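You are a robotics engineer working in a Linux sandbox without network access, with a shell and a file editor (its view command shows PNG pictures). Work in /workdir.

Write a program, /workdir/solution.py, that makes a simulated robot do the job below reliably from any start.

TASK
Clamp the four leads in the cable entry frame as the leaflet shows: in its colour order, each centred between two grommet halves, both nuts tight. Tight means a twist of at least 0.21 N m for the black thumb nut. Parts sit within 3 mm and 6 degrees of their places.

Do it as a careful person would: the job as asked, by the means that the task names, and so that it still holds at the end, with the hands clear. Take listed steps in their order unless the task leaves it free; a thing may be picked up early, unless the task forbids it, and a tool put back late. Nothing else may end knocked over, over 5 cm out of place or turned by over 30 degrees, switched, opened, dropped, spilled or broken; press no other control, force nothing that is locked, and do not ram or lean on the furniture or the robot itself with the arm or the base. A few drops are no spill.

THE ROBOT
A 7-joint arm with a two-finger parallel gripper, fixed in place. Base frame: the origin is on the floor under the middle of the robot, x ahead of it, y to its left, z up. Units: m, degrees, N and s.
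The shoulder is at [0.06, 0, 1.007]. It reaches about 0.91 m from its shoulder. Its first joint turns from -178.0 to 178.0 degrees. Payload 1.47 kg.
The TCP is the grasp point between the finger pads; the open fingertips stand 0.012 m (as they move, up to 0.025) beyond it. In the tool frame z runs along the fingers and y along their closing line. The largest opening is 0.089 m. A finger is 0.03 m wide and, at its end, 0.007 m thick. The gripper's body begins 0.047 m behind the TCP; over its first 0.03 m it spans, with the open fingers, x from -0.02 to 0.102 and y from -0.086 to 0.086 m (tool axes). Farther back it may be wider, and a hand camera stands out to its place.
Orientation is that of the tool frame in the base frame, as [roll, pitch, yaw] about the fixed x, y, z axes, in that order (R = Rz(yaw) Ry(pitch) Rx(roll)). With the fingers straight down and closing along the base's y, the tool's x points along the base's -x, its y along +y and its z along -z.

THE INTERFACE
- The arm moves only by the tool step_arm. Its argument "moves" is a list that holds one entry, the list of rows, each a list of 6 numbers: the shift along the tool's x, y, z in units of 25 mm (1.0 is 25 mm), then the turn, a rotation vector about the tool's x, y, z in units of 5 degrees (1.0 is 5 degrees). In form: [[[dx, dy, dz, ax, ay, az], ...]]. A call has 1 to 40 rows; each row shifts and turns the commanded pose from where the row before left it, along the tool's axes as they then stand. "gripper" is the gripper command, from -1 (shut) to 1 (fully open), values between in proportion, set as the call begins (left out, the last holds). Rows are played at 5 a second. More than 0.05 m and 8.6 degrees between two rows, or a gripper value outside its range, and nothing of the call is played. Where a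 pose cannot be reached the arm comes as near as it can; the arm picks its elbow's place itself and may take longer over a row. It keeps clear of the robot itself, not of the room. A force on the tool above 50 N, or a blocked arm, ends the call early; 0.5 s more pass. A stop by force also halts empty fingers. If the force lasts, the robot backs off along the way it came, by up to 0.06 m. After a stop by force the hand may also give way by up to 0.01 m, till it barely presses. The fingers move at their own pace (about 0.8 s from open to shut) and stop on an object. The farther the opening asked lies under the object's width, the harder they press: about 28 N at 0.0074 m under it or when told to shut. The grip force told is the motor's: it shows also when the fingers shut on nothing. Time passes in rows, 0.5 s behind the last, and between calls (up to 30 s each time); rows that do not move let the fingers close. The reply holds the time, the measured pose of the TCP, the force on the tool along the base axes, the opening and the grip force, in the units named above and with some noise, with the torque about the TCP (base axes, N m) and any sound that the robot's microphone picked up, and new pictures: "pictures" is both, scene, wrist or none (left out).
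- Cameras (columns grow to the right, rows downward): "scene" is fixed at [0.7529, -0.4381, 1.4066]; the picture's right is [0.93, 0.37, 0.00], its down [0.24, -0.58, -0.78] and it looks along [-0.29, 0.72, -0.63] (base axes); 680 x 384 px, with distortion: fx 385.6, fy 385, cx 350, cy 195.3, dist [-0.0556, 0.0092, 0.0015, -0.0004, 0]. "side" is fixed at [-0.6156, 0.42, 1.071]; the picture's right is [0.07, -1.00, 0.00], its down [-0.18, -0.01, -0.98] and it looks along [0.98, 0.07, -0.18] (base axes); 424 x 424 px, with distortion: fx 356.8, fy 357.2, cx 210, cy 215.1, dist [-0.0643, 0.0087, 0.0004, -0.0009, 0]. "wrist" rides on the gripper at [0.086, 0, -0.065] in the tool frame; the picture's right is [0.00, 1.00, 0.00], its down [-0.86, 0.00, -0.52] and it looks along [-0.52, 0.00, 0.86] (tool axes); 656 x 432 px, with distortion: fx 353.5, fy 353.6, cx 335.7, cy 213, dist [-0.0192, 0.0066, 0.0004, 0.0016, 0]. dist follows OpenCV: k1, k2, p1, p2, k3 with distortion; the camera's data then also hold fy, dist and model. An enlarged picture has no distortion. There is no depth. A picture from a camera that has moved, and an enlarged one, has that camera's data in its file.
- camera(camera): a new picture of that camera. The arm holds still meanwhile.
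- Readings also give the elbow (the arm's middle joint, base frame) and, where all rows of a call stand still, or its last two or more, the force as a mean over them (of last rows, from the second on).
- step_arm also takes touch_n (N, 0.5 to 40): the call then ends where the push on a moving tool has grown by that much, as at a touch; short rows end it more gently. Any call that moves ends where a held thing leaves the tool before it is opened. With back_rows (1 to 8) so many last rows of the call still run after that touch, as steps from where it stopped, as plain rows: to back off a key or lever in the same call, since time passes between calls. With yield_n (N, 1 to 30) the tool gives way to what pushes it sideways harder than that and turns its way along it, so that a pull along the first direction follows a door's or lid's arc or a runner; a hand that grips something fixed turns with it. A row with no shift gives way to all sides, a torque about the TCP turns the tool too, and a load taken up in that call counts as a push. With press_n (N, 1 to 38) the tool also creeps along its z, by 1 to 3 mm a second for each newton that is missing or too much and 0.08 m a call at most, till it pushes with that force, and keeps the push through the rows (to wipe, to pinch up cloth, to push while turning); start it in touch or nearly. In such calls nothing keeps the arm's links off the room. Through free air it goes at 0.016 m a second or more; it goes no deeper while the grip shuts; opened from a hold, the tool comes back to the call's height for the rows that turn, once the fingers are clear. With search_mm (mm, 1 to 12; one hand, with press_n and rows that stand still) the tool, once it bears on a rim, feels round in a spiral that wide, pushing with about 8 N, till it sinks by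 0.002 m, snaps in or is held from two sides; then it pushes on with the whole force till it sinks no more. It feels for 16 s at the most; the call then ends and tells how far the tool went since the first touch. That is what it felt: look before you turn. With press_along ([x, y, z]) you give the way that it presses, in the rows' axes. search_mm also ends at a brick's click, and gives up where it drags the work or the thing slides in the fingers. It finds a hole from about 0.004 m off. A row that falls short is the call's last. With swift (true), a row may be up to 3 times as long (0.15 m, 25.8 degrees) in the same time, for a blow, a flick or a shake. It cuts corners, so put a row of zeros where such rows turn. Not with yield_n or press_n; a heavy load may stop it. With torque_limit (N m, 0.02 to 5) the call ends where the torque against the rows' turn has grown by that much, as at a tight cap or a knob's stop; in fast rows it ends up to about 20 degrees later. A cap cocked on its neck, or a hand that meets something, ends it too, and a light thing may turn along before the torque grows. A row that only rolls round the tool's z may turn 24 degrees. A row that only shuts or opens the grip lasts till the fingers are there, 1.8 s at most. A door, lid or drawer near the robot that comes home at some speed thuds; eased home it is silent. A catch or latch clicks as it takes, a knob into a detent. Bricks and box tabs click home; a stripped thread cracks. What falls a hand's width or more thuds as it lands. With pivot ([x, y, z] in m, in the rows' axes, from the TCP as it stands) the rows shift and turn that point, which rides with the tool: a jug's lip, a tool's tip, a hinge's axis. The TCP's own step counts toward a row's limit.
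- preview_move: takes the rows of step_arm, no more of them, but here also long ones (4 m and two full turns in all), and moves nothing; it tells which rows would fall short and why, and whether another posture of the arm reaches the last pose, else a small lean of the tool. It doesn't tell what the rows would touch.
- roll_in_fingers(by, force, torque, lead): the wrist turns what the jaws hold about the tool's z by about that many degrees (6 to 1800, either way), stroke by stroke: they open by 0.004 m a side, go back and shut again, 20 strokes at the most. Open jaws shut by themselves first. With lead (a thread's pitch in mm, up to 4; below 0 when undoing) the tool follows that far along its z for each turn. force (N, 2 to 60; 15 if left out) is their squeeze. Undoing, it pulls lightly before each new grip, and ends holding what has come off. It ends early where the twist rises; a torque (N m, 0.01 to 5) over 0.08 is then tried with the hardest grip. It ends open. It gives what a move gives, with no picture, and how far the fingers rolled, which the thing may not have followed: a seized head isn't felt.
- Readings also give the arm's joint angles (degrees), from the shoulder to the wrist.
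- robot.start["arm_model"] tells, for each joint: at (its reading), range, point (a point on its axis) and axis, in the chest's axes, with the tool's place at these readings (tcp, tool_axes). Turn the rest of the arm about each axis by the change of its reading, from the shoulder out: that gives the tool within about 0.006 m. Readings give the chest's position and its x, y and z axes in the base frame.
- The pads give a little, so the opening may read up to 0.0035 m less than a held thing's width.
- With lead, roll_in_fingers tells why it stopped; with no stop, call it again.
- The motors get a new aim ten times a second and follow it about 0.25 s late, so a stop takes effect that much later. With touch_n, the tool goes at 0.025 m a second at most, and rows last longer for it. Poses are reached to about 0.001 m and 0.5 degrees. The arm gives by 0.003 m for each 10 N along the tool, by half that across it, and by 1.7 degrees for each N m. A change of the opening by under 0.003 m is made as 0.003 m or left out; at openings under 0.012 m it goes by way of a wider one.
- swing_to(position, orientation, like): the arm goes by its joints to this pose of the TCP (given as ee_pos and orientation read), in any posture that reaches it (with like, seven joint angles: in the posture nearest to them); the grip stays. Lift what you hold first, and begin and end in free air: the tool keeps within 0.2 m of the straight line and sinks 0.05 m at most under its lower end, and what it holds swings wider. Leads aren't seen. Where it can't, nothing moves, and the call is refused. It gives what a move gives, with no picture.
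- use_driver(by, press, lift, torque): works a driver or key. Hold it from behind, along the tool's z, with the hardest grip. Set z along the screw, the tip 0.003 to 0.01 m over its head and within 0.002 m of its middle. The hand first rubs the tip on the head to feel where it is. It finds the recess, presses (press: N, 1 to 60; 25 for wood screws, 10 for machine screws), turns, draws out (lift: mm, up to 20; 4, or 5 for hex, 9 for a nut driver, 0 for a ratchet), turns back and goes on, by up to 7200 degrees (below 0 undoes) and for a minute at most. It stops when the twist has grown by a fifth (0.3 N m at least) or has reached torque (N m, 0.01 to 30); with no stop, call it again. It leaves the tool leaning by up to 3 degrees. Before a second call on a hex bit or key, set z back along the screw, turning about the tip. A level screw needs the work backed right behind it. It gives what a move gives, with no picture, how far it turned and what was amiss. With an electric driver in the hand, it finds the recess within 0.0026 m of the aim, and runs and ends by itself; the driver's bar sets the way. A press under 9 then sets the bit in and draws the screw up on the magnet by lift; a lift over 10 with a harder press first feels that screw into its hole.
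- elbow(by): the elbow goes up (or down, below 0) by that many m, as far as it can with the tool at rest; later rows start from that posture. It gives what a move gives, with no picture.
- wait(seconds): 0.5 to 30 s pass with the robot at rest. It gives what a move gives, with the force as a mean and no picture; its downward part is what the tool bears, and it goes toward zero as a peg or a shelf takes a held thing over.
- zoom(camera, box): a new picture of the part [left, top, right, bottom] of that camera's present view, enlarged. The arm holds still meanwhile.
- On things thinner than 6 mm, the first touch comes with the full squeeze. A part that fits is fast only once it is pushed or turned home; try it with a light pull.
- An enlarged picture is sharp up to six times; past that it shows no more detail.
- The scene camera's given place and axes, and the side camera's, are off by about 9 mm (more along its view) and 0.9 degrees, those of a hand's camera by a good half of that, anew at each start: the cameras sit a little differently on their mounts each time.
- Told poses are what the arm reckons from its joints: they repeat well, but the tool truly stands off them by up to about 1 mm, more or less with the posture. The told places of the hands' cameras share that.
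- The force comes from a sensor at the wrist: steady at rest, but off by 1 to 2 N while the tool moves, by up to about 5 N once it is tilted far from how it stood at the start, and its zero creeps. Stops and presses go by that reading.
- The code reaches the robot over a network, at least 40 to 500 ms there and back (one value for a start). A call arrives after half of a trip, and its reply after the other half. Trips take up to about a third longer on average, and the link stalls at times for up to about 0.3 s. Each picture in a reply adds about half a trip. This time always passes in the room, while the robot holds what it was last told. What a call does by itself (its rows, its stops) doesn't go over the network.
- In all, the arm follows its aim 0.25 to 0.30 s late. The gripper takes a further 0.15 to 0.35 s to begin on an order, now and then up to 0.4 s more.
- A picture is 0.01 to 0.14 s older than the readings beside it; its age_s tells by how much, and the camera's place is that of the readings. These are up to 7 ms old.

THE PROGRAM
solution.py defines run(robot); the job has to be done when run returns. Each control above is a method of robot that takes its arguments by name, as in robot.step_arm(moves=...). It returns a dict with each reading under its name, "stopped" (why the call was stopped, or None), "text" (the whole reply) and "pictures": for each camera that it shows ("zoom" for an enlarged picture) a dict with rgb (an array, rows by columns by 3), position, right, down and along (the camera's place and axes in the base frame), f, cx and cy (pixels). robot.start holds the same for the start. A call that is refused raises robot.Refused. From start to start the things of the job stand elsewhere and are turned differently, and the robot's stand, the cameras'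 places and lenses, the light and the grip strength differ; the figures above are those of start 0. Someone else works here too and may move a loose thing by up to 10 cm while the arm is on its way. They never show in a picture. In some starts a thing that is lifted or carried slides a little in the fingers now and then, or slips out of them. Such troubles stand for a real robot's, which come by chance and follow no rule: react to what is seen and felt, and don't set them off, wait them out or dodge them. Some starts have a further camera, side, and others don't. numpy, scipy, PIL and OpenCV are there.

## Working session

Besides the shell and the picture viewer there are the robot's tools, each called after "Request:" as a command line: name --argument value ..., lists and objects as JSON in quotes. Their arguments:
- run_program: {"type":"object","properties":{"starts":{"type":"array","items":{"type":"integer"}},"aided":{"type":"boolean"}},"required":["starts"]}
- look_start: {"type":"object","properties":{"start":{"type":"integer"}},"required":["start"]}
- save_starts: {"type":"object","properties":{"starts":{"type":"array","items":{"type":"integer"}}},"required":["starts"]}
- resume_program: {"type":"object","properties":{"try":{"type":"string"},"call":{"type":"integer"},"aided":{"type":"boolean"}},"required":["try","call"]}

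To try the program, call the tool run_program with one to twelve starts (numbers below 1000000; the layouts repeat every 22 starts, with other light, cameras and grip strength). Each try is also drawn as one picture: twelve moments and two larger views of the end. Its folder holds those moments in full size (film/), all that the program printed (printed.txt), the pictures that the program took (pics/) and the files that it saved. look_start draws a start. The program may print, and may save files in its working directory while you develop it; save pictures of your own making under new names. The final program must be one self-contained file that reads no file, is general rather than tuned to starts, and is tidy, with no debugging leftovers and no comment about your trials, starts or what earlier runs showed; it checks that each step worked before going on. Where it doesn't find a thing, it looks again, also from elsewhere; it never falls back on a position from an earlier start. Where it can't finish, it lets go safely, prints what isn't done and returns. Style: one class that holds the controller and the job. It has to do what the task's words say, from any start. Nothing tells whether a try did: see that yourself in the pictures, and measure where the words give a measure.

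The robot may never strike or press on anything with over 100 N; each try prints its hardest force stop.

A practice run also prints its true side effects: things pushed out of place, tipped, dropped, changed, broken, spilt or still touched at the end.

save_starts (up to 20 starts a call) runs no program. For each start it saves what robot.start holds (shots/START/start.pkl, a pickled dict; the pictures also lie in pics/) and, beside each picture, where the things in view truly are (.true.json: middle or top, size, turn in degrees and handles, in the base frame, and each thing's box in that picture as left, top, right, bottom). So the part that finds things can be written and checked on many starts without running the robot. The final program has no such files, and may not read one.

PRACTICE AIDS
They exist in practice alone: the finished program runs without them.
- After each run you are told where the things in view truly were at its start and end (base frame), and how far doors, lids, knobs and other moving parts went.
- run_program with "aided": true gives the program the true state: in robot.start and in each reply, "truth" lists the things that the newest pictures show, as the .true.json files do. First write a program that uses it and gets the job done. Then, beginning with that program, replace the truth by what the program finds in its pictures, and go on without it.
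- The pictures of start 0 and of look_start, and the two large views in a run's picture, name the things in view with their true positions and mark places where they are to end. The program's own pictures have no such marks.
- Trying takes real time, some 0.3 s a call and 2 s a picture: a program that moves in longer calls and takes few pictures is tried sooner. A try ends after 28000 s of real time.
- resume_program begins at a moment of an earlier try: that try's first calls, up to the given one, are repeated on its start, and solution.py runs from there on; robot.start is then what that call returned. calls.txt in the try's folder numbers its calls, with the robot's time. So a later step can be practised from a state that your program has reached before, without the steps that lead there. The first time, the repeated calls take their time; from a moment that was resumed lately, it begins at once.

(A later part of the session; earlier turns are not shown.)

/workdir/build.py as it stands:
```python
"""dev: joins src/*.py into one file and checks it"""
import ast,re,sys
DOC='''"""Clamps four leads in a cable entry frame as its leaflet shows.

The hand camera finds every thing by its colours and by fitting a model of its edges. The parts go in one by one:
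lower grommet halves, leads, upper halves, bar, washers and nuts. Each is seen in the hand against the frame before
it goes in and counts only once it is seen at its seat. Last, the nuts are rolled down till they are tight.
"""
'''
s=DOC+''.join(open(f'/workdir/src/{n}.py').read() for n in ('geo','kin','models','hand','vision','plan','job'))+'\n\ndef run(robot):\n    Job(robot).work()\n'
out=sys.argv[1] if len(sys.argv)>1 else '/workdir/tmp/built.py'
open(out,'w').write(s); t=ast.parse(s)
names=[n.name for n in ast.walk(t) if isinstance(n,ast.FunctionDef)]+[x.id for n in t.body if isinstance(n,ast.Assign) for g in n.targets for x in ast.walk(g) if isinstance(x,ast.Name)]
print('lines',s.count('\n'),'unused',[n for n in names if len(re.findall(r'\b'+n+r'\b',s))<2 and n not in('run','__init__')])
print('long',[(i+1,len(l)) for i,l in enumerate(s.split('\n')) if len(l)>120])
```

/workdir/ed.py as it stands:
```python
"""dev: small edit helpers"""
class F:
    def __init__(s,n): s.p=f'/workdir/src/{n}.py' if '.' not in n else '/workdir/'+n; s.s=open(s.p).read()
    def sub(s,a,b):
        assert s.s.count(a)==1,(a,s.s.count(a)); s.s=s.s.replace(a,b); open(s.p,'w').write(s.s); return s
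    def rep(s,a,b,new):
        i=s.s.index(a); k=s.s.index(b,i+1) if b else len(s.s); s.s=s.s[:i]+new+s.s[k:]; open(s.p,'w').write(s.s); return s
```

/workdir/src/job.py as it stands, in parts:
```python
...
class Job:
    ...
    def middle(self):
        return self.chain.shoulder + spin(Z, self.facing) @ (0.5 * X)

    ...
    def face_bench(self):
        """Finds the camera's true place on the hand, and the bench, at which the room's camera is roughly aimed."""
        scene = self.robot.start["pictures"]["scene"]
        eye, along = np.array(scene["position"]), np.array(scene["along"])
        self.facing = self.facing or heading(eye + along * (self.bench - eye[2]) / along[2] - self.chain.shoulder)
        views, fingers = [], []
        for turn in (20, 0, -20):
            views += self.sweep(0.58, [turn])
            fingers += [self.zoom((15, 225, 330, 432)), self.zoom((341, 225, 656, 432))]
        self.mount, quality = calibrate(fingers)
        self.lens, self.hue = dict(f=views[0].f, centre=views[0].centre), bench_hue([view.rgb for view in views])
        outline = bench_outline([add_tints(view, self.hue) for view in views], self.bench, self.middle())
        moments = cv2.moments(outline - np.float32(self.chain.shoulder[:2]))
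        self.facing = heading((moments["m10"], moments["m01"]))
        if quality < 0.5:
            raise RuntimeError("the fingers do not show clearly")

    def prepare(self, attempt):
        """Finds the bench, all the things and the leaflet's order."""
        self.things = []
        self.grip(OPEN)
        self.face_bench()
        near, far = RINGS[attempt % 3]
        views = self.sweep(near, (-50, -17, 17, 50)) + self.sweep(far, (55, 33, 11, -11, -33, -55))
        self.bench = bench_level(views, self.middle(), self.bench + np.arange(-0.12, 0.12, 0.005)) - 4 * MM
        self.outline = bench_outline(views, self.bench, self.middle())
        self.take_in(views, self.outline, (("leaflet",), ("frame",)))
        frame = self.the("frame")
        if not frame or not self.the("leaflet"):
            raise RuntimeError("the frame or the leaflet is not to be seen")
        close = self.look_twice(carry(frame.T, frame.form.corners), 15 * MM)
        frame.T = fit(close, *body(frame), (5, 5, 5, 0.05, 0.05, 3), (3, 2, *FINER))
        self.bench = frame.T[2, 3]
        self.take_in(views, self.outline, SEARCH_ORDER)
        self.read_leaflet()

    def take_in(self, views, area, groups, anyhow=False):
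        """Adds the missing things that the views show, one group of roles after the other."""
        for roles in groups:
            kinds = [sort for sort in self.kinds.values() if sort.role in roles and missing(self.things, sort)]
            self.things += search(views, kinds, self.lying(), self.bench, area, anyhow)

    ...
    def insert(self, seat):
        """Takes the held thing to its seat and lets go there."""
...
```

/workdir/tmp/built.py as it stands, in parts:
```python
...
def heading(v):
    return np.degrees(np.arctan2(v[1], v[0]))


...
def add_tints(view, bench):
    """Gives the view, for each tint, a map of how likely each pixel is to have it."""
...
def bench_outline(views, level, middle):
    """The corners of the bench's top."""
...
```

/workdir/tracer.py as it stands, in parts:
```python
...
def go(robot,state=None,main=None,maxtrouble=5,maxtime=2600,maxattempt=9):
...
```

Request:
run_program --starts '[45,51,55,57,60,62,66,67,68,69,70,71]'

```text
start 45: the program ran to its end; ended at 84 s after 61 calls; force stops 0; side effects: none; picture: runs/042_start45/film.png
truly, at the start (base frame, m): 
truly, at the end (base frame, m): 
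fitted 0 tight 0 calls 61 t 83.7 real 154 cpu 24 troubles 0

start 51: the program ran to its end; ended at 102 s after 61 calls; force stops 0; side effects: none; picture: runs/042_start51/film.png
truly, at the start (base frame, m): 
truly, at the end (base frame, m): 
fitted 0 tight 0 calls 61 t 101.7 real 164 cpu 24 troubles 0

start 55: the program ran to its end; ended at 80 s after 61 calls; force stops 0; side effects: none; picture: runs/042_start55/film.png
truly, at the start (base frame, m): cable entry frame middle [0.5, 0.084, 0.782], turned -40.0 degrees; orange sample lead middle [0.47, 0.285, 0.765], turned -90.0 degrees; blue grommet half middle [0.744, -0.289, 0.749], turned 72.0 degrees; blue grommet half middle [0.343, -0.367, 0.749], turned -80.0 degrees; yellow sample lead middle [0.47, 0.235, 0.763], turned -90.0 degrees; black grommet half middle [0.471, -0.077, 0.749], turned -163.0 degrees; black grommet half middle [0.457, -0.452, 0.749], turned -128.0 degrees; green sample lead middle [0.47, 0.385, 0.765], turned -90.0 degrees; blue grommet half middle [0.385, -0.187, 0.749], turned 65.0 degrees; blue grommet half middle [0.319, -0.262, 0.749], turned -70.0 degrees; white sample lead middle [0.47, 0.335, 0.763], turned -90.0 degrees; black grommet half middle [0.339, -0.081, 0.749], turned -38.0 degrees; black grommet half middle [0.298, -0.17, 0.749], turned -114.0 degrees; clamp bar middle [0.59, -0.219, 0.759], turned -111.0 degrees; brass washer middle [0.504, -0.223, 0.752], turned 174.0 degrees; brass washer middle [0.507, -0.265, 0.756], turned 174.0 degrees
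truly, at the end (base frame, m): cable entry frame middle [0.5, 0.084, 0.782], turned -40.0 degrees; orange sample lead middle [0.47, 0.285, 0.765], turned -90.0 degrees; blue grommet half middle [0.744, -0.289, 0.749], turned 72.0 degrees; blue grommet half middle [0.343, -0.367, 0.749], turned -80.0 degrees; yellow sample lead middle [0.47, 0.235, 0.763], turned -90.0 degrees; black grommet half middle [0.471, -0.077, 0.749], turned -163.0 degrees; black grommet half middle [0.457, -0.452, 0.749], turned -128.0 degrees; green sample lead middle [0.47, 0.385, 0.765], turned -90.0 degrees; blue grommet half middle [0.385, -0.187, 0.749], turned 65.0 degrees; blue grommet half middle [0.319, -0.262, 0.749], turned -70.0 degrees; white sample lead middle [0.47, 0.335, 0.763], turned -90.0 degrees; black grommet half middle [0.339, -0.081, 0.749], turned -38.0 degrees; black grommet half middle [0.298, -0.17, 0.749], turned -114.0 degrees; clamp bar middle [0.59, -0.219, 0.759], turned -111.0 degrees; brass washer middle [0.504, -0.223, 0.752], turned 174.0 degrees; brass washer middle [0.507, -0.265, 0.756], turned 174.0 degrees
fitted 0 tight 0 calls 61 t 79.9 real 146 cpu 23 troubles 0

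start 57: the program ran to its end; ended at 76 s after 61 calls; force stops 0; side effects: none; picture: runs/042_start57/film.png
truly, at the start (base frame, m): 
truly, at the end (base frame, m): 
fitted 0 tight 0 calls 61 t 76.0 real 155 cpu 24 troubles 0

start 60: the program ran to its end; ended at 112 s after 61 calls; force stops 0; side effects: none; picture: runs/042_start60/film.png
truly, at the start (base frame, m): 
truly, at the end (base frame, m): 
fitted 0 tight 0 calls 61 t 110.9 real 154 cpu 23 troubles 0

start 62: the program ran to its end; ended at 96 s after 61 calls; force stops 0; side effects: none; picture: runs/042_start62/film.png
truly, at the start (base frame, m): cable entry frame middle [0.53, -0.02, 0.782], turned -2.0 degrees; orange sample lead middle [0.546, 0.185, 0.761], turned 90.0 degrees; blue grommet half middle [0.309, -0.03, 0.749], turned 177.0 degrees; blue grommet half middle [0.391, -0.463, 0.749], turned -125.0 degrees; yellow sample lead middle [0.475, 0.096, 0.748], turned -80.0 degrees; black grommet half middle [0.39, -0.163, 0.749], turned 30.0 degrees; black grommet half middle [0.324, -0.469, 0.749], turned -115.0 degrees; green sample lead middle [0.492, 0.344, 0.75], turned -73.0 degrees; blue grommet half middle [0.341, -0.286, 0.749], turned -171.0 degrees; blue grommet half middle [0.415, -0.326, 0.749], turned -76.0 degrees; white sample lead middle [0.474, 0.262, 0.763], turned 96.0 degrees; black grommet half middle [0.516, -0.256, 0.749], turned 5.0 degrees; black grommet half middle [0.509, -0.172, 0.749], turned -105.0 degrees; clamp bar middle [0.616, -0.26, 0.749], turned -87.0 degrees; brass washer middle [0.507, -0.31, 0.756], turned 180.0 degrees; brass washer middle [0.552, -0.386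, 0.747], turned -157.0 degrees
truly, at the end (base frame, m): cable entry frame middle [0.53, -0.02, 0.782], turned -2.0 degrees; orange sample lead middle [0.546, 0.185, 0.761], turned 90.0 degrees; blue grommet half middle [0.309, -0.03, 0.749], turned 177.0 degrees; blue grommet half middle [0.391, -0.463, 0.749], turned -125.0 degrees; yellow sample lead middle [0.475, 0.096, 0.748], turned -80.0 degrees; black grommet half middle [0.39, -0.163, 0.749], turned 30.0 degrees; black grommet half middle [0.324, -0.469, 0.749], turned -115.0 degrees; green sample lead middle [0.492, 0.344, 0.75], turned -73.0 degrees; blue grommet half middle [0.341, -0.286, 0.749], turned -171.0 degrees; blue grommet half middle [0.415, -0.326, 0.749], turned -76.0 degrees; white sample lead middle [0.474, 0.262, 0.763], turned 96.0 degrees; black grommet half middle [0.516, -0.256, 0.749], turned 5.0 degrees; black grommet half middle [0.509, -0.172, 0.749], turned -105.0 degrees; clamp bar middle [0.616, -0.26, 0.749], turned -87.0 degrees; brass washer middle [0.507, -0.31, 0.756], turned 180.0 degrees; brass washer middle [0.552, -0.386, 0.747], turned -157.0 degrees
fitted 0 tight 0 calls 61 t 95.0 real 163 cpu 23 troubles 0

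start 66: the program ran to its end; ended at 75 s after 61 calls; force stops 0; side effects: none; picture: runs/042_start66/film.png
truly, at the start (base frame, m): 
truly, at the end (base frame, m): 
fitted 0 tight 0 calls 61 t 74.5 real 136 cpu 22 troubles 0

start 67: the program ran to its end; ended at 85 s after 61 calls; force stops 0; side effects: none; picture: runs/042_start67/film.png
truly, at the start (base frame, m): 
truly, at the end (base frame, m): 
fitted 0 tight 0 calls 61 t 84.9 real 154 cpu 24 troubles 0

start 68: the program ran to its end; ended at 81 s after 61 calls; force stops 0; side effects: none; picture: runs/042_start68/film.png
truly, at the start (base frame, m): 
truly, at the end (base frame, m): 
fitted 0 tight 0 calls 61 t 80.4 real 152 cpu 23 troubles 0

start 69: the program ran to its end; ended at 78 s after 61 calls; force stops 0; side effects: none; picture: runs/042_start69/film.png
truly, at the start (base frame, m): 
truly, at the end (base frame, m): 
fitted 0 tight 0 calls 61 t 78.1 real 148 cpu 24 troubles 0

start 70: the program ran to its end; ended at 105 s after 64 calls; force stops 0; side effects: none; picture: runs/042_start70/film.png
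truly, at the start (base frame, m): 
truly, at the end (base frame, m): 
fitted 0 tight 0 calls 64 t 104.2 real 171 cpu 24 troubles 0

start 71: the program ran to its end; ended at 93 s after 61 calls; force stops 0; side effects: none; picture: runs/042_start71/film.png
truly, at the start (base frame, m): 
truly, at the end (base frame, m): 
fitted 0 tight 0 calls 61 t 92.6 real 149 cpu 22 troubles 0
```

```bash
cd /workdir; for d in runs/042_*; do echo -n "$(basename $d) "; grep -h '!' $d/log.txt | cut -d' ' -f3- | tr '\n' ' ' | cut -c1-170; done
```

```text
042_start45 !bench 0.7411 facing 41 missing [] weak [] 
042_start51 !bench 0.7413 facing -16 missing [] weak [('black half', 1.22)] 
042_start55 !bench 0.7403 facing 0 missing [] weak [] 
042_start57 !bench 0.7403 facing 27 missing [] weak [] 
042_start60 !bench 0.7408 facing 35 missing [] weak [] 
042_start62 !bench 0.7402 facing -9 missing [] weak [('nut', 1.2)] 
042_start66 !bench 0.7405 facing 45 missing [] weak [] 
042_start67 !bench 0.7407 facing 43 missing [] weak [] 
042_start68 !bench 0.7405 facing 36 missing [] weak [] 
042_start69 !bench 0.7401 facing -9 missing [] weak [] 
042_start70 !bench 0.7404 facing 43 missing [] weak [] 
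042_start71 !bench 0.7403 facing 50 missing [] weak [] 
```

```bash
cd /workdir && cat > tmp/e.py <<'EOF'
from ed import F
j=F('job')
j.rep('''        outline = bench_outline([add_tints''','''    def prepare(''','''        self.see_bench([add_tints(view, self.hue) for view in views])
        if quality < 0.5:
            raise RuntimeError("the fingers do not show clearly")

    def see_bench(self, views):
        """Notes the bench's outline and the direction to its middle."""
        self.outline = bench_outline(views, self.bench, self.middle())
        moments = cv2.moments(self.outline - np.float32(self.chain.shoulder[:2]))
        self.facing = heading((moments["m10"], moments["m01"]))

''')
j.sub('''        self.outline = bench_outline(views, self.bench, self.middle())
        self.take_in(views, self.outline, (("leaflet",)''','''        self.see_bench(views)
        self.take_in(views, self.outline, (("leaflet",)''')
EOF
./py tmp/e.py; python3 build.py >/dev/null; cat > solution.py <<'EOF'
import sys; sys.path.insert(0,'/workdir')
import tracer
def run(robot):
    tracer.go(robot,maxtrouble=12,maxtime=3300,maxattempt=10)
EOF
```

```text
(no output)
```

Request:
run_program --starts '[89,91,93,95,96,98,100,102,103,104,105,109]'

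```text
start 89: the program ran to its end; ended at 1472 s after 806 calls; force stops 0; side effects: none; picture: runs/043_start89/film.png
truly, at the start (base frame, m): 
truly, at the end (base frame, m): cable entry frame middle [0.487, 0.33, 0.782], turned -94.0 degrees; orange sample lead middle [0.491, 0.402, 0.777], turned -94.0 degrees; blue grommet half middle [0.491, 0.402, 0.769], turned 86.0 degrees; blue grommet half middle [0.485, 0.305, 0.787], turned 87.0 degrees; yellow sample lead middle [0.488, 0.354, 0.777], turned -93.0 degrees; black grommet half middle [0.488, 0.354, 0.769], turned -93.0 degrees; black grommet half middle [0.482, 0.258, 0.787], turned 87.0 degrees; green sample lead middle [0.486, 0.305, 0.777], turned -93.0 degrees; blue grommet half middle [0.485, 0.305, 0.769], turned 87.0 degrees; blue grommet half middle [0.491, 0.401, 0.787], turned 86.0 degrees; white sample lead middle [0.481, 0.258, 0.777], turned -93.0 degrees; black grommet half middle [0.482, 0.258, 0.769], turned -93.0 degrees; black grommet half middle [0.488, 0.353, 0.787], turned 86.0 degrees; clamp bar middle [0.487, 0.33, 0.802], turned 87.0 degrees; brass washer middle [0.493, 0.43, 0.81], turned 16.0 degrees; brass washer middle [0.48, 0.229, 0.81], turned -79.0 degrees
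Done.
fitted 17 tight 3 calls 806 t 1472.2 real 1784 cpu 106 troubles 3

start 91: the program ran to its end; ended at 2266 s after 1156 calls; force stops 0; side effects: none; picture: runs/043_start91/film.png
truly, at the start (base frame, m): 
truly, at the end (base frame, m): cable entry frame middle [0.477, -0.064, 0.782], turned 85.0 degrees; orange sample lead middle [0.471, -0.135, 0.777], turned -95.0 degrees; blue grommet half middle [0.471, -0.135, 0.769], turned 85.0 degrees; blue grommet half middle [0.479, -0.04, 0.787], turned -95.0 degrees; yellow sample lead middle [0.474, -0.088, 0.777], turned -95.0 degrees; black grommet half middle [0.475, -0.088, 0.769], turned -95.0 degrees; black grommet half middle [0.483, 0.008, 0.787], turned 85.0 degrees; green sample lead middle [0.478, -0.04, 0.777], turned -95.0 degrees; blue grommet half middle [0.479, -0.04, 0.769], turned 85.0 degrees; blue grommet half middle [0.471, -0.136, 0.787], turned -95.0 degrees; white sample lead middle [0.482, 0.008, 0.777], turned -95.0 degrees; black grommet half middle [0.483, 0.008, 0.769], turned 85.0 degrees; black grommet half middle [0.475, -0.088, 0.787], turned -95.0 degrees; clamp bar middle [0.476, -0.064, 0.802], turned -95.0 degrees; brass washer middle [0.468, -0.165, 0.81], turned 60.0 degrees; brass washer middle [0.486, 0.037, 0.81], turned -64.0 degrees
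Done.
fitted 17 tight 3 calls 1155 t 2266.2 real 2787 cpu 368 troubles 7

start 93: the program ran to its end; ended at 1644 s after 963 calls; force stops 0; side effects: none; picture: runs/043_start93/film.png
truly, at the start (base frame, m): 
truly, at the end (base frame, m): cable entry frame middle [0.371, 0.444, 0.782], turned -51.0 degrees; orange sample lead middle [0.326, 0.501, 0.777], turned -51.0 degrees; blue grommet half middle [0.326, 0.501, 0.769], turned -51.0 degrees; blue grommet half middle [0.386, 0.426, 0.787], turned 129.0 degrees; yellow sample lead middle [0.355, 0.463, 0.777], turned -51.0 degrees; black grommet half middle [0.356, 0.463, 0.769], turned 129.0 degrees; black grommet half middle [0.416, 0.388, 0.787], turned 129.0 degrees; green sample lead middle [0.386, 0.426, 0.777], turned -51.0 degrees; blue grommet half middle [0.386, 0.426, 0.769], turned 129.0 degrees; blue grommet half middle [0.326, 0.501, 0.787], turned 129.0 degrees; white sample lead middle [0.415, 0.388, 0.777], turned -51.0 degrees; black grommet half middle [0.416, 0.388, 0.769], turned 129.0 degrees; black grommet half middle [0.356, 0.463, 0.787], turned 129.0 degrees; clamp bar middle [0.371, 0.444, 0.802], turned 128.0 degrees; brass washer middle [0.308, 0.523, 0.81], turned 30.0 degrees; brass washer middle [0.434, 0.365, 0.81], turned -39.0 degrees
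Done.
fitted 17 tight 3 calls 963 t 1644.1 real 2043 cpu 104 troubles 0

start 95: the program ran to its end; ended at 2516 s after 1331 calls; force stops 0; side effects: none; picture: runs/043_start95/film.png
truly, at the start (base frame, m): 
truly, at the end (base frame, m): cable entry frame middle [0.467, 0.047, 0.782], turned 20.0 degrees; orange sample lead middle [0.399, 0.023, 0.777], turned -160.0 degrees; blue grommet half middle [0.399, 0.022, 0.769], turned 20.0 degrees; blue grommet half middle [0.49, 0.055, 0.787], turned 20.0 degrees; yellow sample lead middle [0.444, 0.04, 0.777], turned -160.0 degrees; black grommet half middle [0.444, 0.039, 0.769], turned 20.0 degrees; black grommet half middle [0.534, 0.072, 0.787], turned 20.0 degrees; green sample lead middle [0.49, 0.053, 0.777], turned -160.0 degrees; blue grommet half middle [0.489, 0.055, 0.769], turned -160.0 degrees; blue grommet half middle [0.4, 0.022, 0.787], turned 20.0 degrees; white sample lead middle [0.534, 0.073, 0.777], turned -160.0 degrees; black grommet half middle [0.535, 0.072, 0.769], turned -160.0 degrees; black grommet half middle [0.445, 0.039, 0.787], turned 20.0 degrees; clamp bar middle [0.468, 0.047, 0.802], turned 20.0 degrees; brass washer middle [0.373, 0.012, 0.81], turned 159.0 degrees; brass washer middle [0.562, 0.082, 0.81], turned 164.0 degrees
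Not done: the bar may be out of place
fitted 17 tight 3 calls 1331 t 2515.1 real 2815 cpu 150 troubles 5

start 96: the program ran to its end; ended at 2197 s after 1188 calls; force stops 0; side effects: none; picture: runs/043_start96/film.png
truly, at the start (base frame, m): 
truly, at the end (base frame, m): cable entry frame middle [0.461, -0.044, 0.782], turned 179.0 degrees; orange sample lead middle [0.532, -0.044, 0.777], turned 179.0 degrees; blue grommet half middle [0.532, -0.046, 0.769], turned 179.0 degrees; blue grommet half middle [0.436, -0.044, 0.787], turned 0.0 degrees; yellow sample lead middle [0.485, -0.037, 0.777], turned -1.0 degrees; black grommet half middle [0.389, -0.044, 0.769], turned 179.0 degrees; black grommet half middle [0.388, -0.043, 0.787], turned -1.0 degrees; green sample lead middle [0.437, -0.037, 0.777], turned 180.0 degrees; blue grommet half middle [0.437, -0.044, 0.769], turned 0.0 degrees; blue grommet half middle [0.532, -0.044, 0.787], turned -1.0 degrees; white sample lead middle [0.389, -0.042, 0.777], turned 179.0 degrees; black grommet half middle [0.485, -0.045, 0.769], turned -1.0 degrees; black grommet half middle [0.485, -0.044, 0.787], turned 0.0 degrees; clamp bar middle [0.46, -0.045, 0.802], turned 179.0 degrees; brass washer middle [0.506, -0.259, 0.756], turned 178.0 degrees; brass washer middle [0.52, -0.301, 0.747], turned -179.0 degrees
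ABORT
fitted 1 tight 0 calls 1188 t 2196.6 real 2854 cpu 801 troubles 9

start 98: the program ran to its end; ended at 1517 s after 933 calls; force stops 0; side effects: none; picture: runs/043_start98/film.png
truly, at the start (base frame, m): 
truly, at the end (base frame, m): cable entry frame middle [0.346, 0.401, 0.782], turned -128.0 degrees; orange sample lead middle [0.39, 0.458, 0.777], turned 52.0 degrees; blue grommet half middle [0.39, 0.458, 0.769], turned -128.0 degrees; blue grommet half middle [0.332, 0.383, 0.787], turned 53.0 degrees; yellow sample lead middle [0.362, 0.419, 0.777], turned -128.0 degrees; black grommet half middle [0.361, 0.42, 0.769], turned 52.0 degrees; black grommet half middle [0.302, 0.344, 0.787], turned 52.0 degrees; green sample lead middle [0.331, 0.382, 0.777], turned -127.0 degrees; blue grommet half middle [0.332, 0.382, 0.769], turned -127.0 degrees; blue grommet half middle [0.39, 0.458, 0.787], turned 52.0 degrees; white sample lead middle [0.303, 0.344, 0.777], turned 52.0 degrees; black grommet half middle [0.302, 0.345, 0.769], turned -128.0 degrees; black grommet half middle [0.361, 0.42, 0.787], turned 52.0 degrees; clamp bar middle [0.346, 0.402, 0.802], turned -128.0 degrees; brass washer middle [0.625, 0.237, 0.752], turned -116.0 degrees; brass washer middle [0.652, 0.206, 0.756], turned -135.0 degrees
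ABORT
fitted 1 tight 0 calls 933 t 1517.0 real 2293 cpu 633 troubles 7

start 100: the program ran to its end; ended at 1467 s after 771 calls; force stops 0; side effects: none; picture: runs/043_start100/film.png
truly, at the start (base frame, m): 
truly, at the end (base frame, m): cable entry frame middle [0.303, 0.436, 0.782], turned -42.0 degrees; orange sample lead middle [0.25, 0.484, 0.777], turned -42.0 degrees; blue grommet half middle [0.321, 0.42, 0.769], turned 138.0 degrees; blue grommet half middle [0.321, 0.42, 0.787], turned 138.0 degrees; yellow sample lead middle [0.285, 0.451, 0.777], turned -42.0 degrees; black grommet half middle [0.285, 0.452, 0.769], turned 138.0 degrees; black grommet half middle [0.357, 0.388, 0.787], turned 138.0 degrees; green sample lead middle [0.319, 0.418, 0.777], turned 138.0 degrees; blue grommet half middle [0.25, 0.484, 0.769], turned 138.0 degrees; blue grommet half middle [0.25, 0.484, 0.787], turned 138.0 degrees; white sample lead middle [0.356, 0.387, 0.777], turned -42.0 degrees; black grommet half middle [0.357, 0.388, 0.769], turned 138.0 degrees; black grommet half middle [0.285, 0.452, 0.787], turned 138.0 degrees; clamp bar middle [0.304, 0.436, 0.802], turned -42.0 degrees; black thumb nut middle [0.228, 0.503, 0.818], turned 62.0 degrees; black thumb nut middle [0.378, 0.368, 0.818], turned 108.0 degrees
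Done.
fitted 17 tight 3 calls 771 t 1466.8 real 1802 cpu 106 troubles 2

start 102: the program ran to its end; ended at 1693 s after 799 calls; force stops 0; side effects: none; picture: runs/043_start102/film.png
truly, at the start (base frame, m): 
truly, at the end (base frame, m): cable entry frame middle [0.493, -0.037, 0.782], turned -102.0 degrees; orange sample lead middle [0.508, 0.033, 0.777], turned -103.0 degrees; blue grommet half middle [0.509, 0.033, 0.769], turned 77.0 degrees; blue grommet half middle [0.488, -0.061, 0.787], turned 78.0 degrees; yellow sample lead middle [0.498, -0.014, 0.777], turned -103.0 degrees; black grommet half middle [0.499, -0.014, 0.769], turned 77.0 degrees; black grommet half middle [0.478, -0.108, 0.787], turned -103.0 degrees; green sample lead middle [0.489, -0.061, 0.777], turned 78.0 degrees; blue grommet half middle [0.489, -0.061, 0.769], turned 78.0 degrees; blue grommet half middle [0.509, 0.033, 0.787], turned 78.0 degrees; white sample lead middle [0.476, -0.107, 0.777], turned -103.0 degrees; black grommet half middle [0.478, -0.108, 0.769], turned -103.0 degrees; black grommet half middle [0.499, -0.014, 0.787], turned 77.0 degrees; clamp bar middle [0.494, -0.037, 0.802], turned 78.0 degrees; brass washer middle [0.515, 0.061, 0.81], turned 149.0 degrees; black thumb nut middle [0.515, 0.061, 0.818], turned -83.0 degrees
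Done.
fitted 17 tight 3 calls 799 t 1692.0 real 1856 cpu 97 troubles 2

start 103: the program ran to its end; ended at 1516 s after 733 calls; force stops 0; side effects: none; picture: runs/043_start103/film.png
truly, at the start (base frame, m): 
truly, at the end (base frame, m): cable entry frame middle [0.466, 0.336, 0.782], turned -83.0 degrees; orange sample lead middle [0.456, 0.407, 0.777], turned -83.0 degrees; blue grommet half middle [0.457, 0.407, 0.769], turned -83.0 degrees; blue grommet half middle [0.469, 0.312, 0.787], turned 98.0 degrees; yellow sample lead middle [0.462, 0.36, 0.777], turned -83.0 degrees; black grommet half middle [0.463, 0.36, 0.769], turned -83.0 degrees; black grommet half middle [0.475, 0.265, 0.787], turned 97.0 degrees; green sample lead middle [0.469, 0.312, 0.777], turned -83.0 degrees; blue grommet half middle [0.469, 0.312, 0.769], turned 97.0 degrees; blue grommet half middle [0.457, 0.408, 0.787], turned 97.0 degrees; white sample lead middle [0.474, 0.265, 0.777], turned -83.0 degrees; black grommet half middle [0.475, 0.265, 0.769], turned 97.0 degrees; black grommet half middle [0.463, 0.36, 0.787], turned 97.0 degrees; clamp bar middle [0.466, 0.335, 0.802], turned 97.0 degrees; black thumb nut middle [0.454, 0.436, 0.818], turned -131.0 degrees; black thumb nut middle [0.478, 0.236, 0.818], turned 79.0 degrees
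Done.
fitted 17 tight 3 calls 733 t 1515.9 real 1798 cpu 90 troubles 0

start 104: the program ran to its end; ended at 1877 s after 1182 calls; force stops 0; side effects: none; picture: runs/043_start104/film.png
truly, at the start (base frame, m): 
truly, at the end (base frame, m): cable entry frame middle [0.418, 0.36, 0.782], turned 37.0 degrees; orange sample lead middle [0.361, 0.317, 0.777], turned 37.0 degrees; blue grommet half middle [0.361, 0.317, 0.769], turned -143.0 degrees; blue grommet half middle [0.437, 0.375, 0.787], turned 37.0 degrees; yellow sample lead middle [0.399, 0.346, 0.777], turned -8.0 degrees; black grommet half middle [0.399, 0.346, 0.769], turned -143.0 degrees; black grommet half middle [0.476, 0.404, 0.787], turned 37.0 degrees; green sample lead middle [0.437, 0.376, 0.777], turned -143.0 degrees; blue grommet half middle [0.437, 0.375, 0.769], turned 37.0 degrees; blue grommet half middle [0.361, 0.317, 0.787], turned 37.0 degrees; white sample lead middle [0.477, 0.403, 0.777], turned 37.0 degrees; black grommet half middle [0.476, 0.404, 0.769], turned -143.0 degrees; black grommet half middle [0.399, 0.346, 0.787], turned 38.0 degrees; clamp bar middle [0.418, 0.361, 0.802], turned -143.0 degrees; brass washer middle [0.578, 0.21, 0.756], turned -135.0 degrees; brass washer middle [0.633, 0.182, 0.747], turned -119.0 degrees
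ABORT
fitted 0 tight 0 calls 1182 t 1876.6 real 2665 cpu 768 troubles 12

start 105: the program ran to its end; ended at 1657 s after 874 calls; force stops 0; side effects: none; picture: runs/043_start105/film.png
truly, at the start (base frame, m): 
truly, at the end (base frame, m): cable entry frame middle [0.501, -0.111, 0.782], turned -100.0 degrees; orange sample lead middle [0.513, -0.041, 0.777], turned -100.0 degrees; blue grommet half middle [0.513, -0.041, 0.769], turned -100.0 degrees; blue grommet half middle [0.497, -0.135, 0.787], turned -100.0 degrees; yellow sample lead middle [0.505, -0.087, 0.777], turned -100.0 degrees; black grommet half middle [0.505, -0.087, 0.769], turned -100.0 degrees; black grommet half middle [0.489, -0.182, 0.787], turned -100.0 degrees; green sample lead middle [0.498, -0.135, 0.777], turned -100.0 degrees; blue grommet half middle [0.497, -0.135, 0.769], turned -100.0 degrees; blue grommet half middle [0.514, -0.041, 0.787], turned 80.0 degrees; white sample lead middle [0.487, -0.182, 0.777], turned -100.0 degrees; black grommet half middle [0.488, -0.182, 0.769], turned 80.0 degrees; black grommet half middle [0.505, -0.088, 0.787], turned -101.0 degrees; clamp bar middle [0.501, -0.112, 0.802], turned -100.0 degrees; black thumb nut middle [0.518, -0.012, 0.818], turned 3.0 degrees; black thumb nut middle [0.483, -0.211, 0.818], turned -128.0 degrees
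Not done: the bar may be out of place
fitted 17 tight 3 calls 874 t 1656.6 real 1949 cpu 105 troubles 2

start 109: the program ran to its end; ended at 1730 s after 933 calls; force stops 0; side effects: none; picture: runs/043_start109/film.png
truly, at the start (base frame, m): 
truly, at the end (base frame, m): cable entry frame middle [0.33, 0.374, 0.782], turned 58.0 degrees; orange sample lead middle [0.291, 0.314, 0.777], turned -122.0 degrees; blue grommet half middle [0.343, 0.395, 0.769], turned -122.0 degrees; blue grommet half middle [0.291, 0.314, 0.787], turned 58.0 degrees; yellow sample lead middle [0.316, 0.354, 0.777], turned -122.0 degrees; black grommet half middle [0.317, 0.354, 0.769], turned 58.0 degrees; black grommet half middle [0.368, 0.435, 0.787], turned -122.0 degrees; green sample lead middle [0.342, 0.395, 0.777], turned 58.0 degrees; blue grommet half middle [0.291, 0.313, 0.769], turned -122.0 degrees; blue grommet half middle [0.343, 0.395, 0.787], turned 58.0 degrees; white sample lead middle [0.368, 0.436, 0.777], turned -122.0 degrees; black grommet half middle [0.368, 0.435, 0.769], turned -122.0 degrees; black grommet half middle [0.317, 0.354, 0.787], turned 58.0 degrees; clamp bar middle [0.33, 0.375, 0.802], turned 58.0 degrees; brass washer middle [0.276, 0.289, 0.81], turned 128.0 degrees; brass washer middle [0.384, 0.46, 0.81], turned 167.0 degrees
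Not done: the nut may be out of place
fitted 17 tight 3 calls 932 t 1729.2 real 2108 cpu 114 troubles 2
```

```bash
cd /workdir; ./lg 043 130 | grep -v -E 'SEAT|load lead| plan | frame d'
```

```text
== 043_start100
c61 bench 0.7403 facing 53 missing [] weak []
c104 TROUBLE pick the black half is not where it was
c121 refit failed 2 black half r43 a79 z9.6 t0 g0.03 d 0.00 0.00 0.00 0.00 0.00 0.00
c127 found ['black half r42 a71 z9.2 t1 g1.55'] missing []
c127 TROUBLE inspect the black half is not where it was
c515 load bar -0.72 -0.05 8.62 -0.62 8.50 0.02 s0.64 w0.55 gap 30.0
c541 perch
c653 refit 2 nut r59 a29 z15.4 t1 g0.62 d -7.51 -3.43 -7.46 -2.56 0.87 0.03
== 043_start102
c64 bench 0.7402 facing -4 missing [] weak []
c107 TROUBLE pick the black half is not where it was
c124 refit failed 2 black half r27 a8 z8.1 t0 g0.01 d 0.00 0.00 0.00 0.00 0.00 0.00
c130 found ['black half r34 a4 z8.3 t1 g1.51'] missing []
c130 TROUBLE inspect the black half is not where it was
c581 perch
== 043_start103
c61 bench 0.7388 facing 41 missing [] weak []
c499 load bar 0.37 0.10 2.39 -0.38 2.58 0.14 s0.65 w0.53 gap 30.0
c532 load washer -1.53 0.01 -3.52 -0.06 1.89 -0.15 s0.72 w0.70 gap 19.1
c549 perch
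== 043_start104
c61 bench 0.7401 facing 45 missing [] weak []
c186 load half -0.63 -0.01 3.57 0.04 0.01 -0.00 s0.63 w0.59 gap 32.9
c313 found ['yellow lead r51 a60 z6.4 t0 g1.47'] missing []
c481 load half -0.54 -0.04 4.36 0.36 0.13 0.14 s0.59 w0.57 gap 32.9
c623 refit failed 1 bar r51 a45 z62.1 t0 g1.14 d 0.00 0.00 0.00 0.00 0.00 0.00
c630 refit failed 2 bar r51 a45 z62.1 t0 g1.18 d 0.00 0.00 0.00 0.00 0.00 0.00
c636 found [] missing ['bar']
c636 TROUBLE inspect the bar is not where it was
c645 found [] missing ['bar']
c645 survey 3
c678 found ['bar r75 a53 z15.6 t46 g1.55'] missing []
c684 refit failed 2 blue half r44 a47 z46.9 t180 g0.45 d 0.00 0.00 0.00 0.00 0.00 0.00
c684 refit failed 2 blue half r53 a45 z47.0 t180 g0.44 d 0.00 0.00 0.00 0.00 0.00 0.00
c684 refit failed 2 black half r58 a44 z47.0 t180 g0.41 d 0.00 0.00 0.00 0.00 0.00 0.00
c684 refit failed 2 black half r49 a46 z46.9 t180 g0.44 d 0.00 0.00 0.00 0.00 0.00 0.00
c690 TROUBLE see_frame the frame is not where it was
c705 TROUBLE see_frame the frame is not where it was
c720 TROUBLE see_frame the frame is not where it was
c729 TROUBLE find_frame the frame is not to be seen
c732 survey 7
c765 found ['bar r76 a56 z14.1 t49 g1.58'] missing ['blue half', 'black half']
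c771 refit failed 2 orange lead r44 a47 z37.9 t0 g1.05 d 0.00 0.00 0.00 0.00 0.00 0.00
c771 refit failed 2 green lead r53 a45 z38.1 t0 g1.05 d 0.00 0.00 0.00 0.00 0.00 0.00
c771 refit failed 2 yellow lead r48 a46 z38.0 t0 g1.06 d 0.00 0.00 0.00 0.00 0.00 0.00
c771 survey 0
c798 found ['bar r77 a60 z14.3 t47 g1.60'] missing ['blue half', 'black half', 'orange lead', 'yellow lead', 'green lead']
c798 survey 1
c831 found [] missing ['blue half', 'black half', 'orange lead', 'yellow lead', 'green lead']
c831 survey 2
c858 found ['green lead r93 a31 z73.7 t8 g1.20', 'bar r77 a59 z12.5 t43 g1.58'] missing ['blue half', 'black half', 'orange lead',
c858 TROUBLE fill_seat no blue half is to be seen
c867 found [] missing ['blue half', 'black half', 'orange lead', 'yellow lead']
c867 survey 8
c894 found ['bar r75 a53 z12.8 t41 g1.58'] missing ['blue half', 'black half', 'orange lead', 'yellow lead']
c900 survey 0
c927 found ['bar r76 a59 z15.7 t55 g1.59'] missing ['blue half', 'black half', 'orange lead', 'yellow lead', 'green lead']
c927 survey 1
c960 found ['bar r75 a53 z15.8 t52 g1.56'] missing ['blue half', 'black half', 'orange lead', 'yellow lead', 'green lead']
c960 survey 2
c987 found ['green lead r93 a31 z71.7 t0 g1.24', 'bar r77 a60 z15.0 t52 g1.58'] missing ['blue half', 'black half', 'orange lead',
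c987 TROUBLE fill_seat no blue half is to be seen
c996 found [] missing ['blue half', 'black half', 'orange lead', 'yellow lead']
c996 survey 9
c1029 found [] missing ['blue half', 'black half', 'orange lead', 'yellow lead', 'green lead']
c1035 TROUBLE find_frame the frame is not to be seen
c1044 found ['black half r27 a26 z31.3 t25 g1.35'] missing ['blue half', 'black half', 'orange lead', 'yellow lead', 'green lead']
c1044 survey 10
c1071 found ['bar r77 a60 z7.6 t49 g1.59'] missing ['blue half', 'black half', 'orange lead', 'yellow lead', 'green lead']
c1077 find_frame d -0.59 0.11 2.37 0.06 0.04 0.02
c1077 survey 0
c1104 TROUBLE find_frame the frame is not to be seen
c1113 found [] missing ['blue half', 'black half', 'orange lead', 'yellow lead', 'green lead']
c1113 survey 11
c1146 TROUBLE find_frame the frame is not to be seen
c1155 found [] missing ['blue half', 'black half', 'orange lead', 'yellow lead', 'green lead']
c1155 survey 12
c1182 TROUBLE find_frame the frame is not to be seen
== 043_start105
c67 bench 0.74 facing -8 missing [] weak []
c362 TROUBLE pick the blue half is not where it was
c379 refit failed 2 blue half r42 a-56 z8.5 t180 g0.12 d 0.00 0.00 0.00 0.00 0.00 0.00
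c385 found ['blue half r39 a-43 z10.4 t178 g1.60'] missing []
c385 TROUBLE inspect the blue half is not where it was
c550 drag
c600 perch
c874 refit failed 2 bar r45 a-14 z62.6 t0 g1.03 d 0.00 0.00 0.00 0.00 0.00 0.00
== 043_start109
c61 bench 0.74 facing 46 missing [] weak []
c245 found ['orange lead r55 a75 z24.9 t0 g1.58'] missing []
c427 load half -0.36 0.04 2.45 -0.03 0.29 -0.20 s0.53 w0.51 gap 32.8
c430 load half -0.12 -0.12 2.10 0.25 -0.97 0.33 s0.56 w0.53 gap 32.8
c526 found ['black half r53 a10 z9.6 t1 g1.48'] missing []
c572 REFUSED swing_to it found no way there; nothing moved {'position': [0.5264784095639314, 0.07639093205340476, 0.87792828380387
c720 perch
== 043_start89
c64 bench 0.7402 facing 41 missing [] weak []
c528 refit failed 2 washer r57 a18 z9.4 t2 g0.79 d 0.00 0.00 0.00 0.00 0.00 0.00
c534 found ['washer r58 a18 z15.3 t1 g1.47'] missing []
c534 TROUBLE inspect the washer is not where it was
c581 perch
c646 TROUBLE pick the nut is not where it was
c663 refit failed 2 nut r69 a11 z14.9 t1 g0.06 d 0.00 0.00 0.00 0.00 0.00 0.00
c669 found ['nut r66 a15 z14.6 t2 g1.58'] missing []
c669 TROUBLE inspect the nut is not where it was
== 043_start91
c61 bench 0.7399 facing -4 missing [] weak []
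c357 TROUBLE pick the blue half is not where it was
c374 refit failed 2 blue half r49 a-41 z9.1 t180 g0.02 d 0.00 0.00 0.00 0.00 0.00 0.00
c380 found ['blue half r44 a-43 z9.4 t179 g1.65'] missing []
c380 TROUBLE inspect the blue half is not where it was
c649 refit 2 bar r63 a-30 z12.1 t29 g1.01 d 0.94 0.08 2.44 0.21 26.82 0.03
c649 drag
c699 perch
c851 found ['nut r48 a-24 z59.1 t25 g1.35'] missing []
c863 refit failed 2 nut r48 a-24 z59.1 t25 g0.89 d 0.00 0.00 0.00 0.00 0.00 0.00
c869 found ['nut r61 a-32 z13.3 t179 g1.40'] missing []
c869 TROUBLE inspect the nut is not where it was
c923 TROUBLE pick the nut is not well in the hand
c940 refit 2 nut r62 a-32 z11.2 t180 g0.93 d 3.60 -7.38 0.53 -0.00 0.20 0.00
c948 TROUBLE pick the nut is not well in the hand
c965 refit 2 nut r63 a-32 z11.4 t179 g0.89 d 7.28 -2.20 0.65 0.47 -0.16 -0.00
c985 found ['nut r38 a-54 z5.9 t179 g1.36'] missing []
c985 survey 3
c1018 found ['tray r59 a-36 z-0.2 t0 g1.60', 'rack r49 a33 z-0.7 t0 g1.55', 'nut r38 a-54 z5.6 t23 g1.31'] missing []
c1018 found [] missing []
c1041 REFUSED swing_to it found no way there; nothing moved {'position': [0.37961548595334377, -0.2647462383744334, 0.877575065376
== 043_start93
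c61 bench 0.7402 facing 49 missing [] weak []
c560 load bar 0.02 -0.35 -3.68 -0.20 -5.56 0.30 s0.66 w0.61 gap 29.9
c570 refit failed 1 bar r54 a55 z61.9 t0 g1.14 d 0.00 0.00 0.00 0.00 0.00 0.00
c662 refit 2 washer r57 a20 z11.8 t27 g1.24 d -0.92 1.11 -2.10 -6.13 15.96 8.03
c675 load washer -2.36 -0.13 1.82 -0.07 -4.81 0.12 s0.70 w0.69 gap 20.7
== 043_start95
c64 bench 0.7407 facing -4 missing [] weak []
c263 load half -0.49 -0.01 4.06 -0.06 -0.11 0.00 s0.58 w0.57 gap 32.9
c663 load bar -0.26 -0.07 -2.17 0.99 -1.68 0.18 s0.65 w0.59 gap 30.0
c772 perch
c973 TROUBLE insert the nut does not go in
c981 put_away
c1013 found ['nut r38 a-29 z7.6 t4 g1.61'] missing []
c1096 found ['nut r63 a-18 z8.8 t1 g1.50'] missing []
c1113 TROUBLE pick the nut is not where it was
c1130 refit failed 2 nut r63 a-18 z8.0 t0 g0.01 d 0.00 0.00 0.00 0.00 0.00 0.00
c1136 found ['nut r64 a-13 z7.8 t2 g1.59'] missing []
c1136 TROUBLE inspect the nut is not where it was
c1139 survey 3
c1172 found ['tray r60 a-36 z-0.5 t0 g1.49', 'rack r49 a32 z-1.3 t0 g1.48', 'nut r64 a-13 z6.7 t7 g1.56'] missing []
c1172 found [] missing []
== 043_start96
c61 bench 0.7404 facing -4 missing [] weak []
c672 refit failed 2 black half r33 a-7 z47.1 t180 g1.10 d 0.00 0.00 0.00 0.00 0.00 0.00
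c672 refit failed 2 black half r43 a-6 z47.1 t180 g0.98 d 0.00 0.00 0.00 0.00 0.00 0.00
c678 TROUBLE see_frame the frame is not where it was
c687 refit 2 black half r33 a-7 z27.4 t172 g1.20 d -0.89 0.38 -1.39 172.54 -1.07 4.97
c693 TROUBLE see_frame the frame is not where it was
c702 TROUBLE find_frame the frame is not to be seen
c705 survey 7
c738 found ['bar r65 a-20 z12.8 t35 g1.55'] missing ['black half', 'yellow lead', 'green lead']
c744 refit failed 2 blue half r47 a-5 z47.5 t180 g0.49 d 0.00 0.00 0.00 0.00 0.00 0.00
c744 refit failed 2 blue half r38 a-7 z47.4 t180 g0.48 d 0.00 0.00 0.00 0.00 0.00 0.00
c744 survey 0
c771 found ['green lead r87 a12 z56.2 t5 g1.18'] missing ['blue half', 'black half', 'yellow lead']
c771 survey 1
c804 found ['bar r65 a-20 z11.3 t36 g1.51'] missing ['blue half', 'black half', 'yellow lead', 'green lead']
c804 survey 2
c831 found ['blue half r90 a7 z77.7 t36 g1.16'] missing ['blue half', 'black half', 'yellow lead', 'green lead']
c831 TROUBLE fill_seat no black half is to be seen
c840 found [] missing ['blue half', 'black half', 'yellow lead', 'green lead']
c840 survey 8
c867 found ['green lead r86 a7 z74.9 t7 g1.31'] missing ['blue half', 'black half', 'yellow lead']
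c873 refit failed 2 orange lead r47 a-5 z37.3 t0 g1.13 d 0.00 0.00 0.00 0.00 0.00 0.00
c873 refit failed 2 blue half r38 a-7 z28.9 t0 g0.47 d 0.00 0.00 0.00 0.00 0.00 0.00
c873 refit failed 2 blue half r47 a-5 z28.9 t0 g0.56 d 0.00 0.00 0.00 0.00 0.00 0.00
c879 TROUBLE see_frame the frame is not where it was
c888 found [] missing ['blue half', 'black half', 'yellow lead']
c888 survey 9
c921 found ['bar r65 a-20 z14.3 t46 g1.51'] missing ['blue half', 'black half', 'orange lead', 'yellow lead']
c927 TROUBLE find_frame the frame is not to be seen
c936 found [] missing ['blue half', 'black half', 'orange lead', 'yellow lead']
c936 survey 10
c963 found [] missing ['bar', 'blue half', 'black half', 'orange lead', 'yellow lead', 'green lead']
c969 survey 0
c996 found [] missing ['blue half', 'black half', 'orange lead', 'yellow lead', 'green lead']
c996 survey 1
c1029 found ['bar r65 a-20 z10.5 t37 g1.41'] missing ['blue half', 'black half', 'orange lead', 'yellow lead', 'green lead']
c1029 survey 2
c1056 TROUBLE find_frame the frame is not to be seen
c1065 found [] missing ['blue half', 'black half', 'orange lead', 'yellow lead', 'green lead']
c1065 survey 11
c1098 TROUBLE find_frame the frame is not to be seen
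c1107 found [] missing ['blue half', 'black half', 'orange lead', 'yellow lead', 'green lead']
c1107 survey 12
c1134 found [] missing ['blue half', 'black half', 'orange lead', 'yellow lead', 'green lead']
c1140 TROUBLE find_frame the frame is not to be seen
c1149 found ['green lead r29 a1 z112.1 t16 g1.41'] missing ['blue half', 'black half', 'orange lead', 'yellow lead']
c1149 survey 13
c1182 found ['bar r65 a-20 z16.0 t43 g1.53'] missing ['blue half', 'black half', 'orange lead', 'yellow lead', 'green lead']
== 043_start98
c61 bench 0.7399 facing 44 missing [] weak [('washer', 1.19)]
c535 load bar 6.80 0.17 2.87 -0.36 -0.56 -0.07 s0.69 w0.54 gap 30.0
c555 refit 2 bar r49 a54 z65.1 t1 g1.20 d -0.09 0.51 0.99 -1.76 -1.18 0.02
c597 TROUBLE see_frame the frame is not where it was
c612 TROUBLE see_frame the frame is not where it was
c627 TROUBLE see_frame the frame is not where it was
c630 survey 7
c663 found ['bar r73 a54 z16.0 t53 g1.63'] missing ['black half']
c669 refit failed 2 blue half r47 a55 z47.2 t180 g0.50 d 0.00 0.00 0.00 0.00 0.00 0.00
c669 refit failed 2 blue half r57 a54 z47.5 t180 g0.53 d 0.00 0.00 0.00 0.00 0.00 0.00
c669 refit failed 2 black half r52 a54 z47.3 t180 g0.46 d 0.00 0.00 0.00 0.00 0.00 0.00
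c675 TROUBLE see_frame the frame is not where it was
c684 found [] missing ['black half']
c684 survey 8
c711 found ['bar r73 a54 z13.9 t49 g1.65', 'washer r63 a19 z15.7 t4 g1.40', 'blue half r91 a87 z82.1 t26 g1.17'] missing ['blue ha
c717 refit failed 2 orange lead r57 a54 z38.0 t0 g1.14 d 0.00 0.00 0.00 0.00 0.00 0.00
c717 refit 2 green lead r47 a55 z35.8 t0 g1.17 d -0.62 0.26 -2.09 -0.17 -0.22 0.35
c717 refit 2 yellow lead r52 a54 z36.1 t0 g1.17 d 0.76 -0.64 -1.83 -0.18 -0.23 -0.00
c717 refit failed 2 blue half r57 a54 z29.6 t0 g0.57 d 0.00 0.00 0.00 0.00 0.00 0.00
c717 refit failed 2 blue half r47 a55 z29.5 t0 g0.51 d 0.00 0.00 0.00 0.00 0.00 0.00
c717 refit failed 2 black half r52 a54 z29.5 t0 g0.48 d 0.00 0.00 0.00 0.00 0.00 0.00
c723 TROUBLE see_frame the frame is not where it was
c732 found ['black half r35 a61 z75.2 t91 g1.40'] missing ['blue half', 'black half']
c732 survey 9
c765 found [] missing ['blue half', 'black half', 'orange lead']
c771 TROUBLE find_frame the frame is not to be seen
c780 found ['black half r31 a34 z60.2 t95 g1.20'] missing ['blue half', 'black half', 'orange lead']
c780 survey 10
c807 found ['bar r73 a61 z11.6 t39 g1.64', 'washer r63 a19 z16.5 t7 g1.41'] missing ['blue half', 'black half', 'orange lead']
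c813 refit failed 2 green lead r47 a55 z38.2 t0 g1.06 d 0.00 0.00 0.00 0.00 0.00 0.00
c813 refit failed 2 yellow lead r52 a54 z38.3 t0 g1.07 d 0.00 0.00 0.00 0.00 0.00 0.00
c813 survey 0
c840 found ['bar r73 a54 z15.3 t52 g1.65', 'washer r52 a50 z46.4 t75 g1.36'] missing ['blue half', 'black half', 'orange lead', 'y
c840 survey 1
c873 found ['bar r73 a54 z15.6 t55 g1.64', 'blue half r86 a87 z47.2 t156 g1.16'] missing ['blue half', 'black half', 'orange lead'
c879 refit failed 2 blue half r86 a87 z47.2 t156 g0.28 d 0.00 0.00 0.00 0.00 0.00 0.00
c885 found ['blue half r102 a82 z11.1 t7 g1.20'] missing ['blue half', 'black half', 'orange lead', 'yellow lead', 'green lead']
c885 TROUBLE inspect the blue half is not where it was
c894 found [] missing ['blue half', 'black half', 'orange lead', 'yellow lead', 'green lead']
c894 survey 11
c927 found ['bar r73 a54 z13.0 t36 g1.64'] missing ['blue half', 'black half', 'orange lead', 'yellow lead', 'green lead']
```

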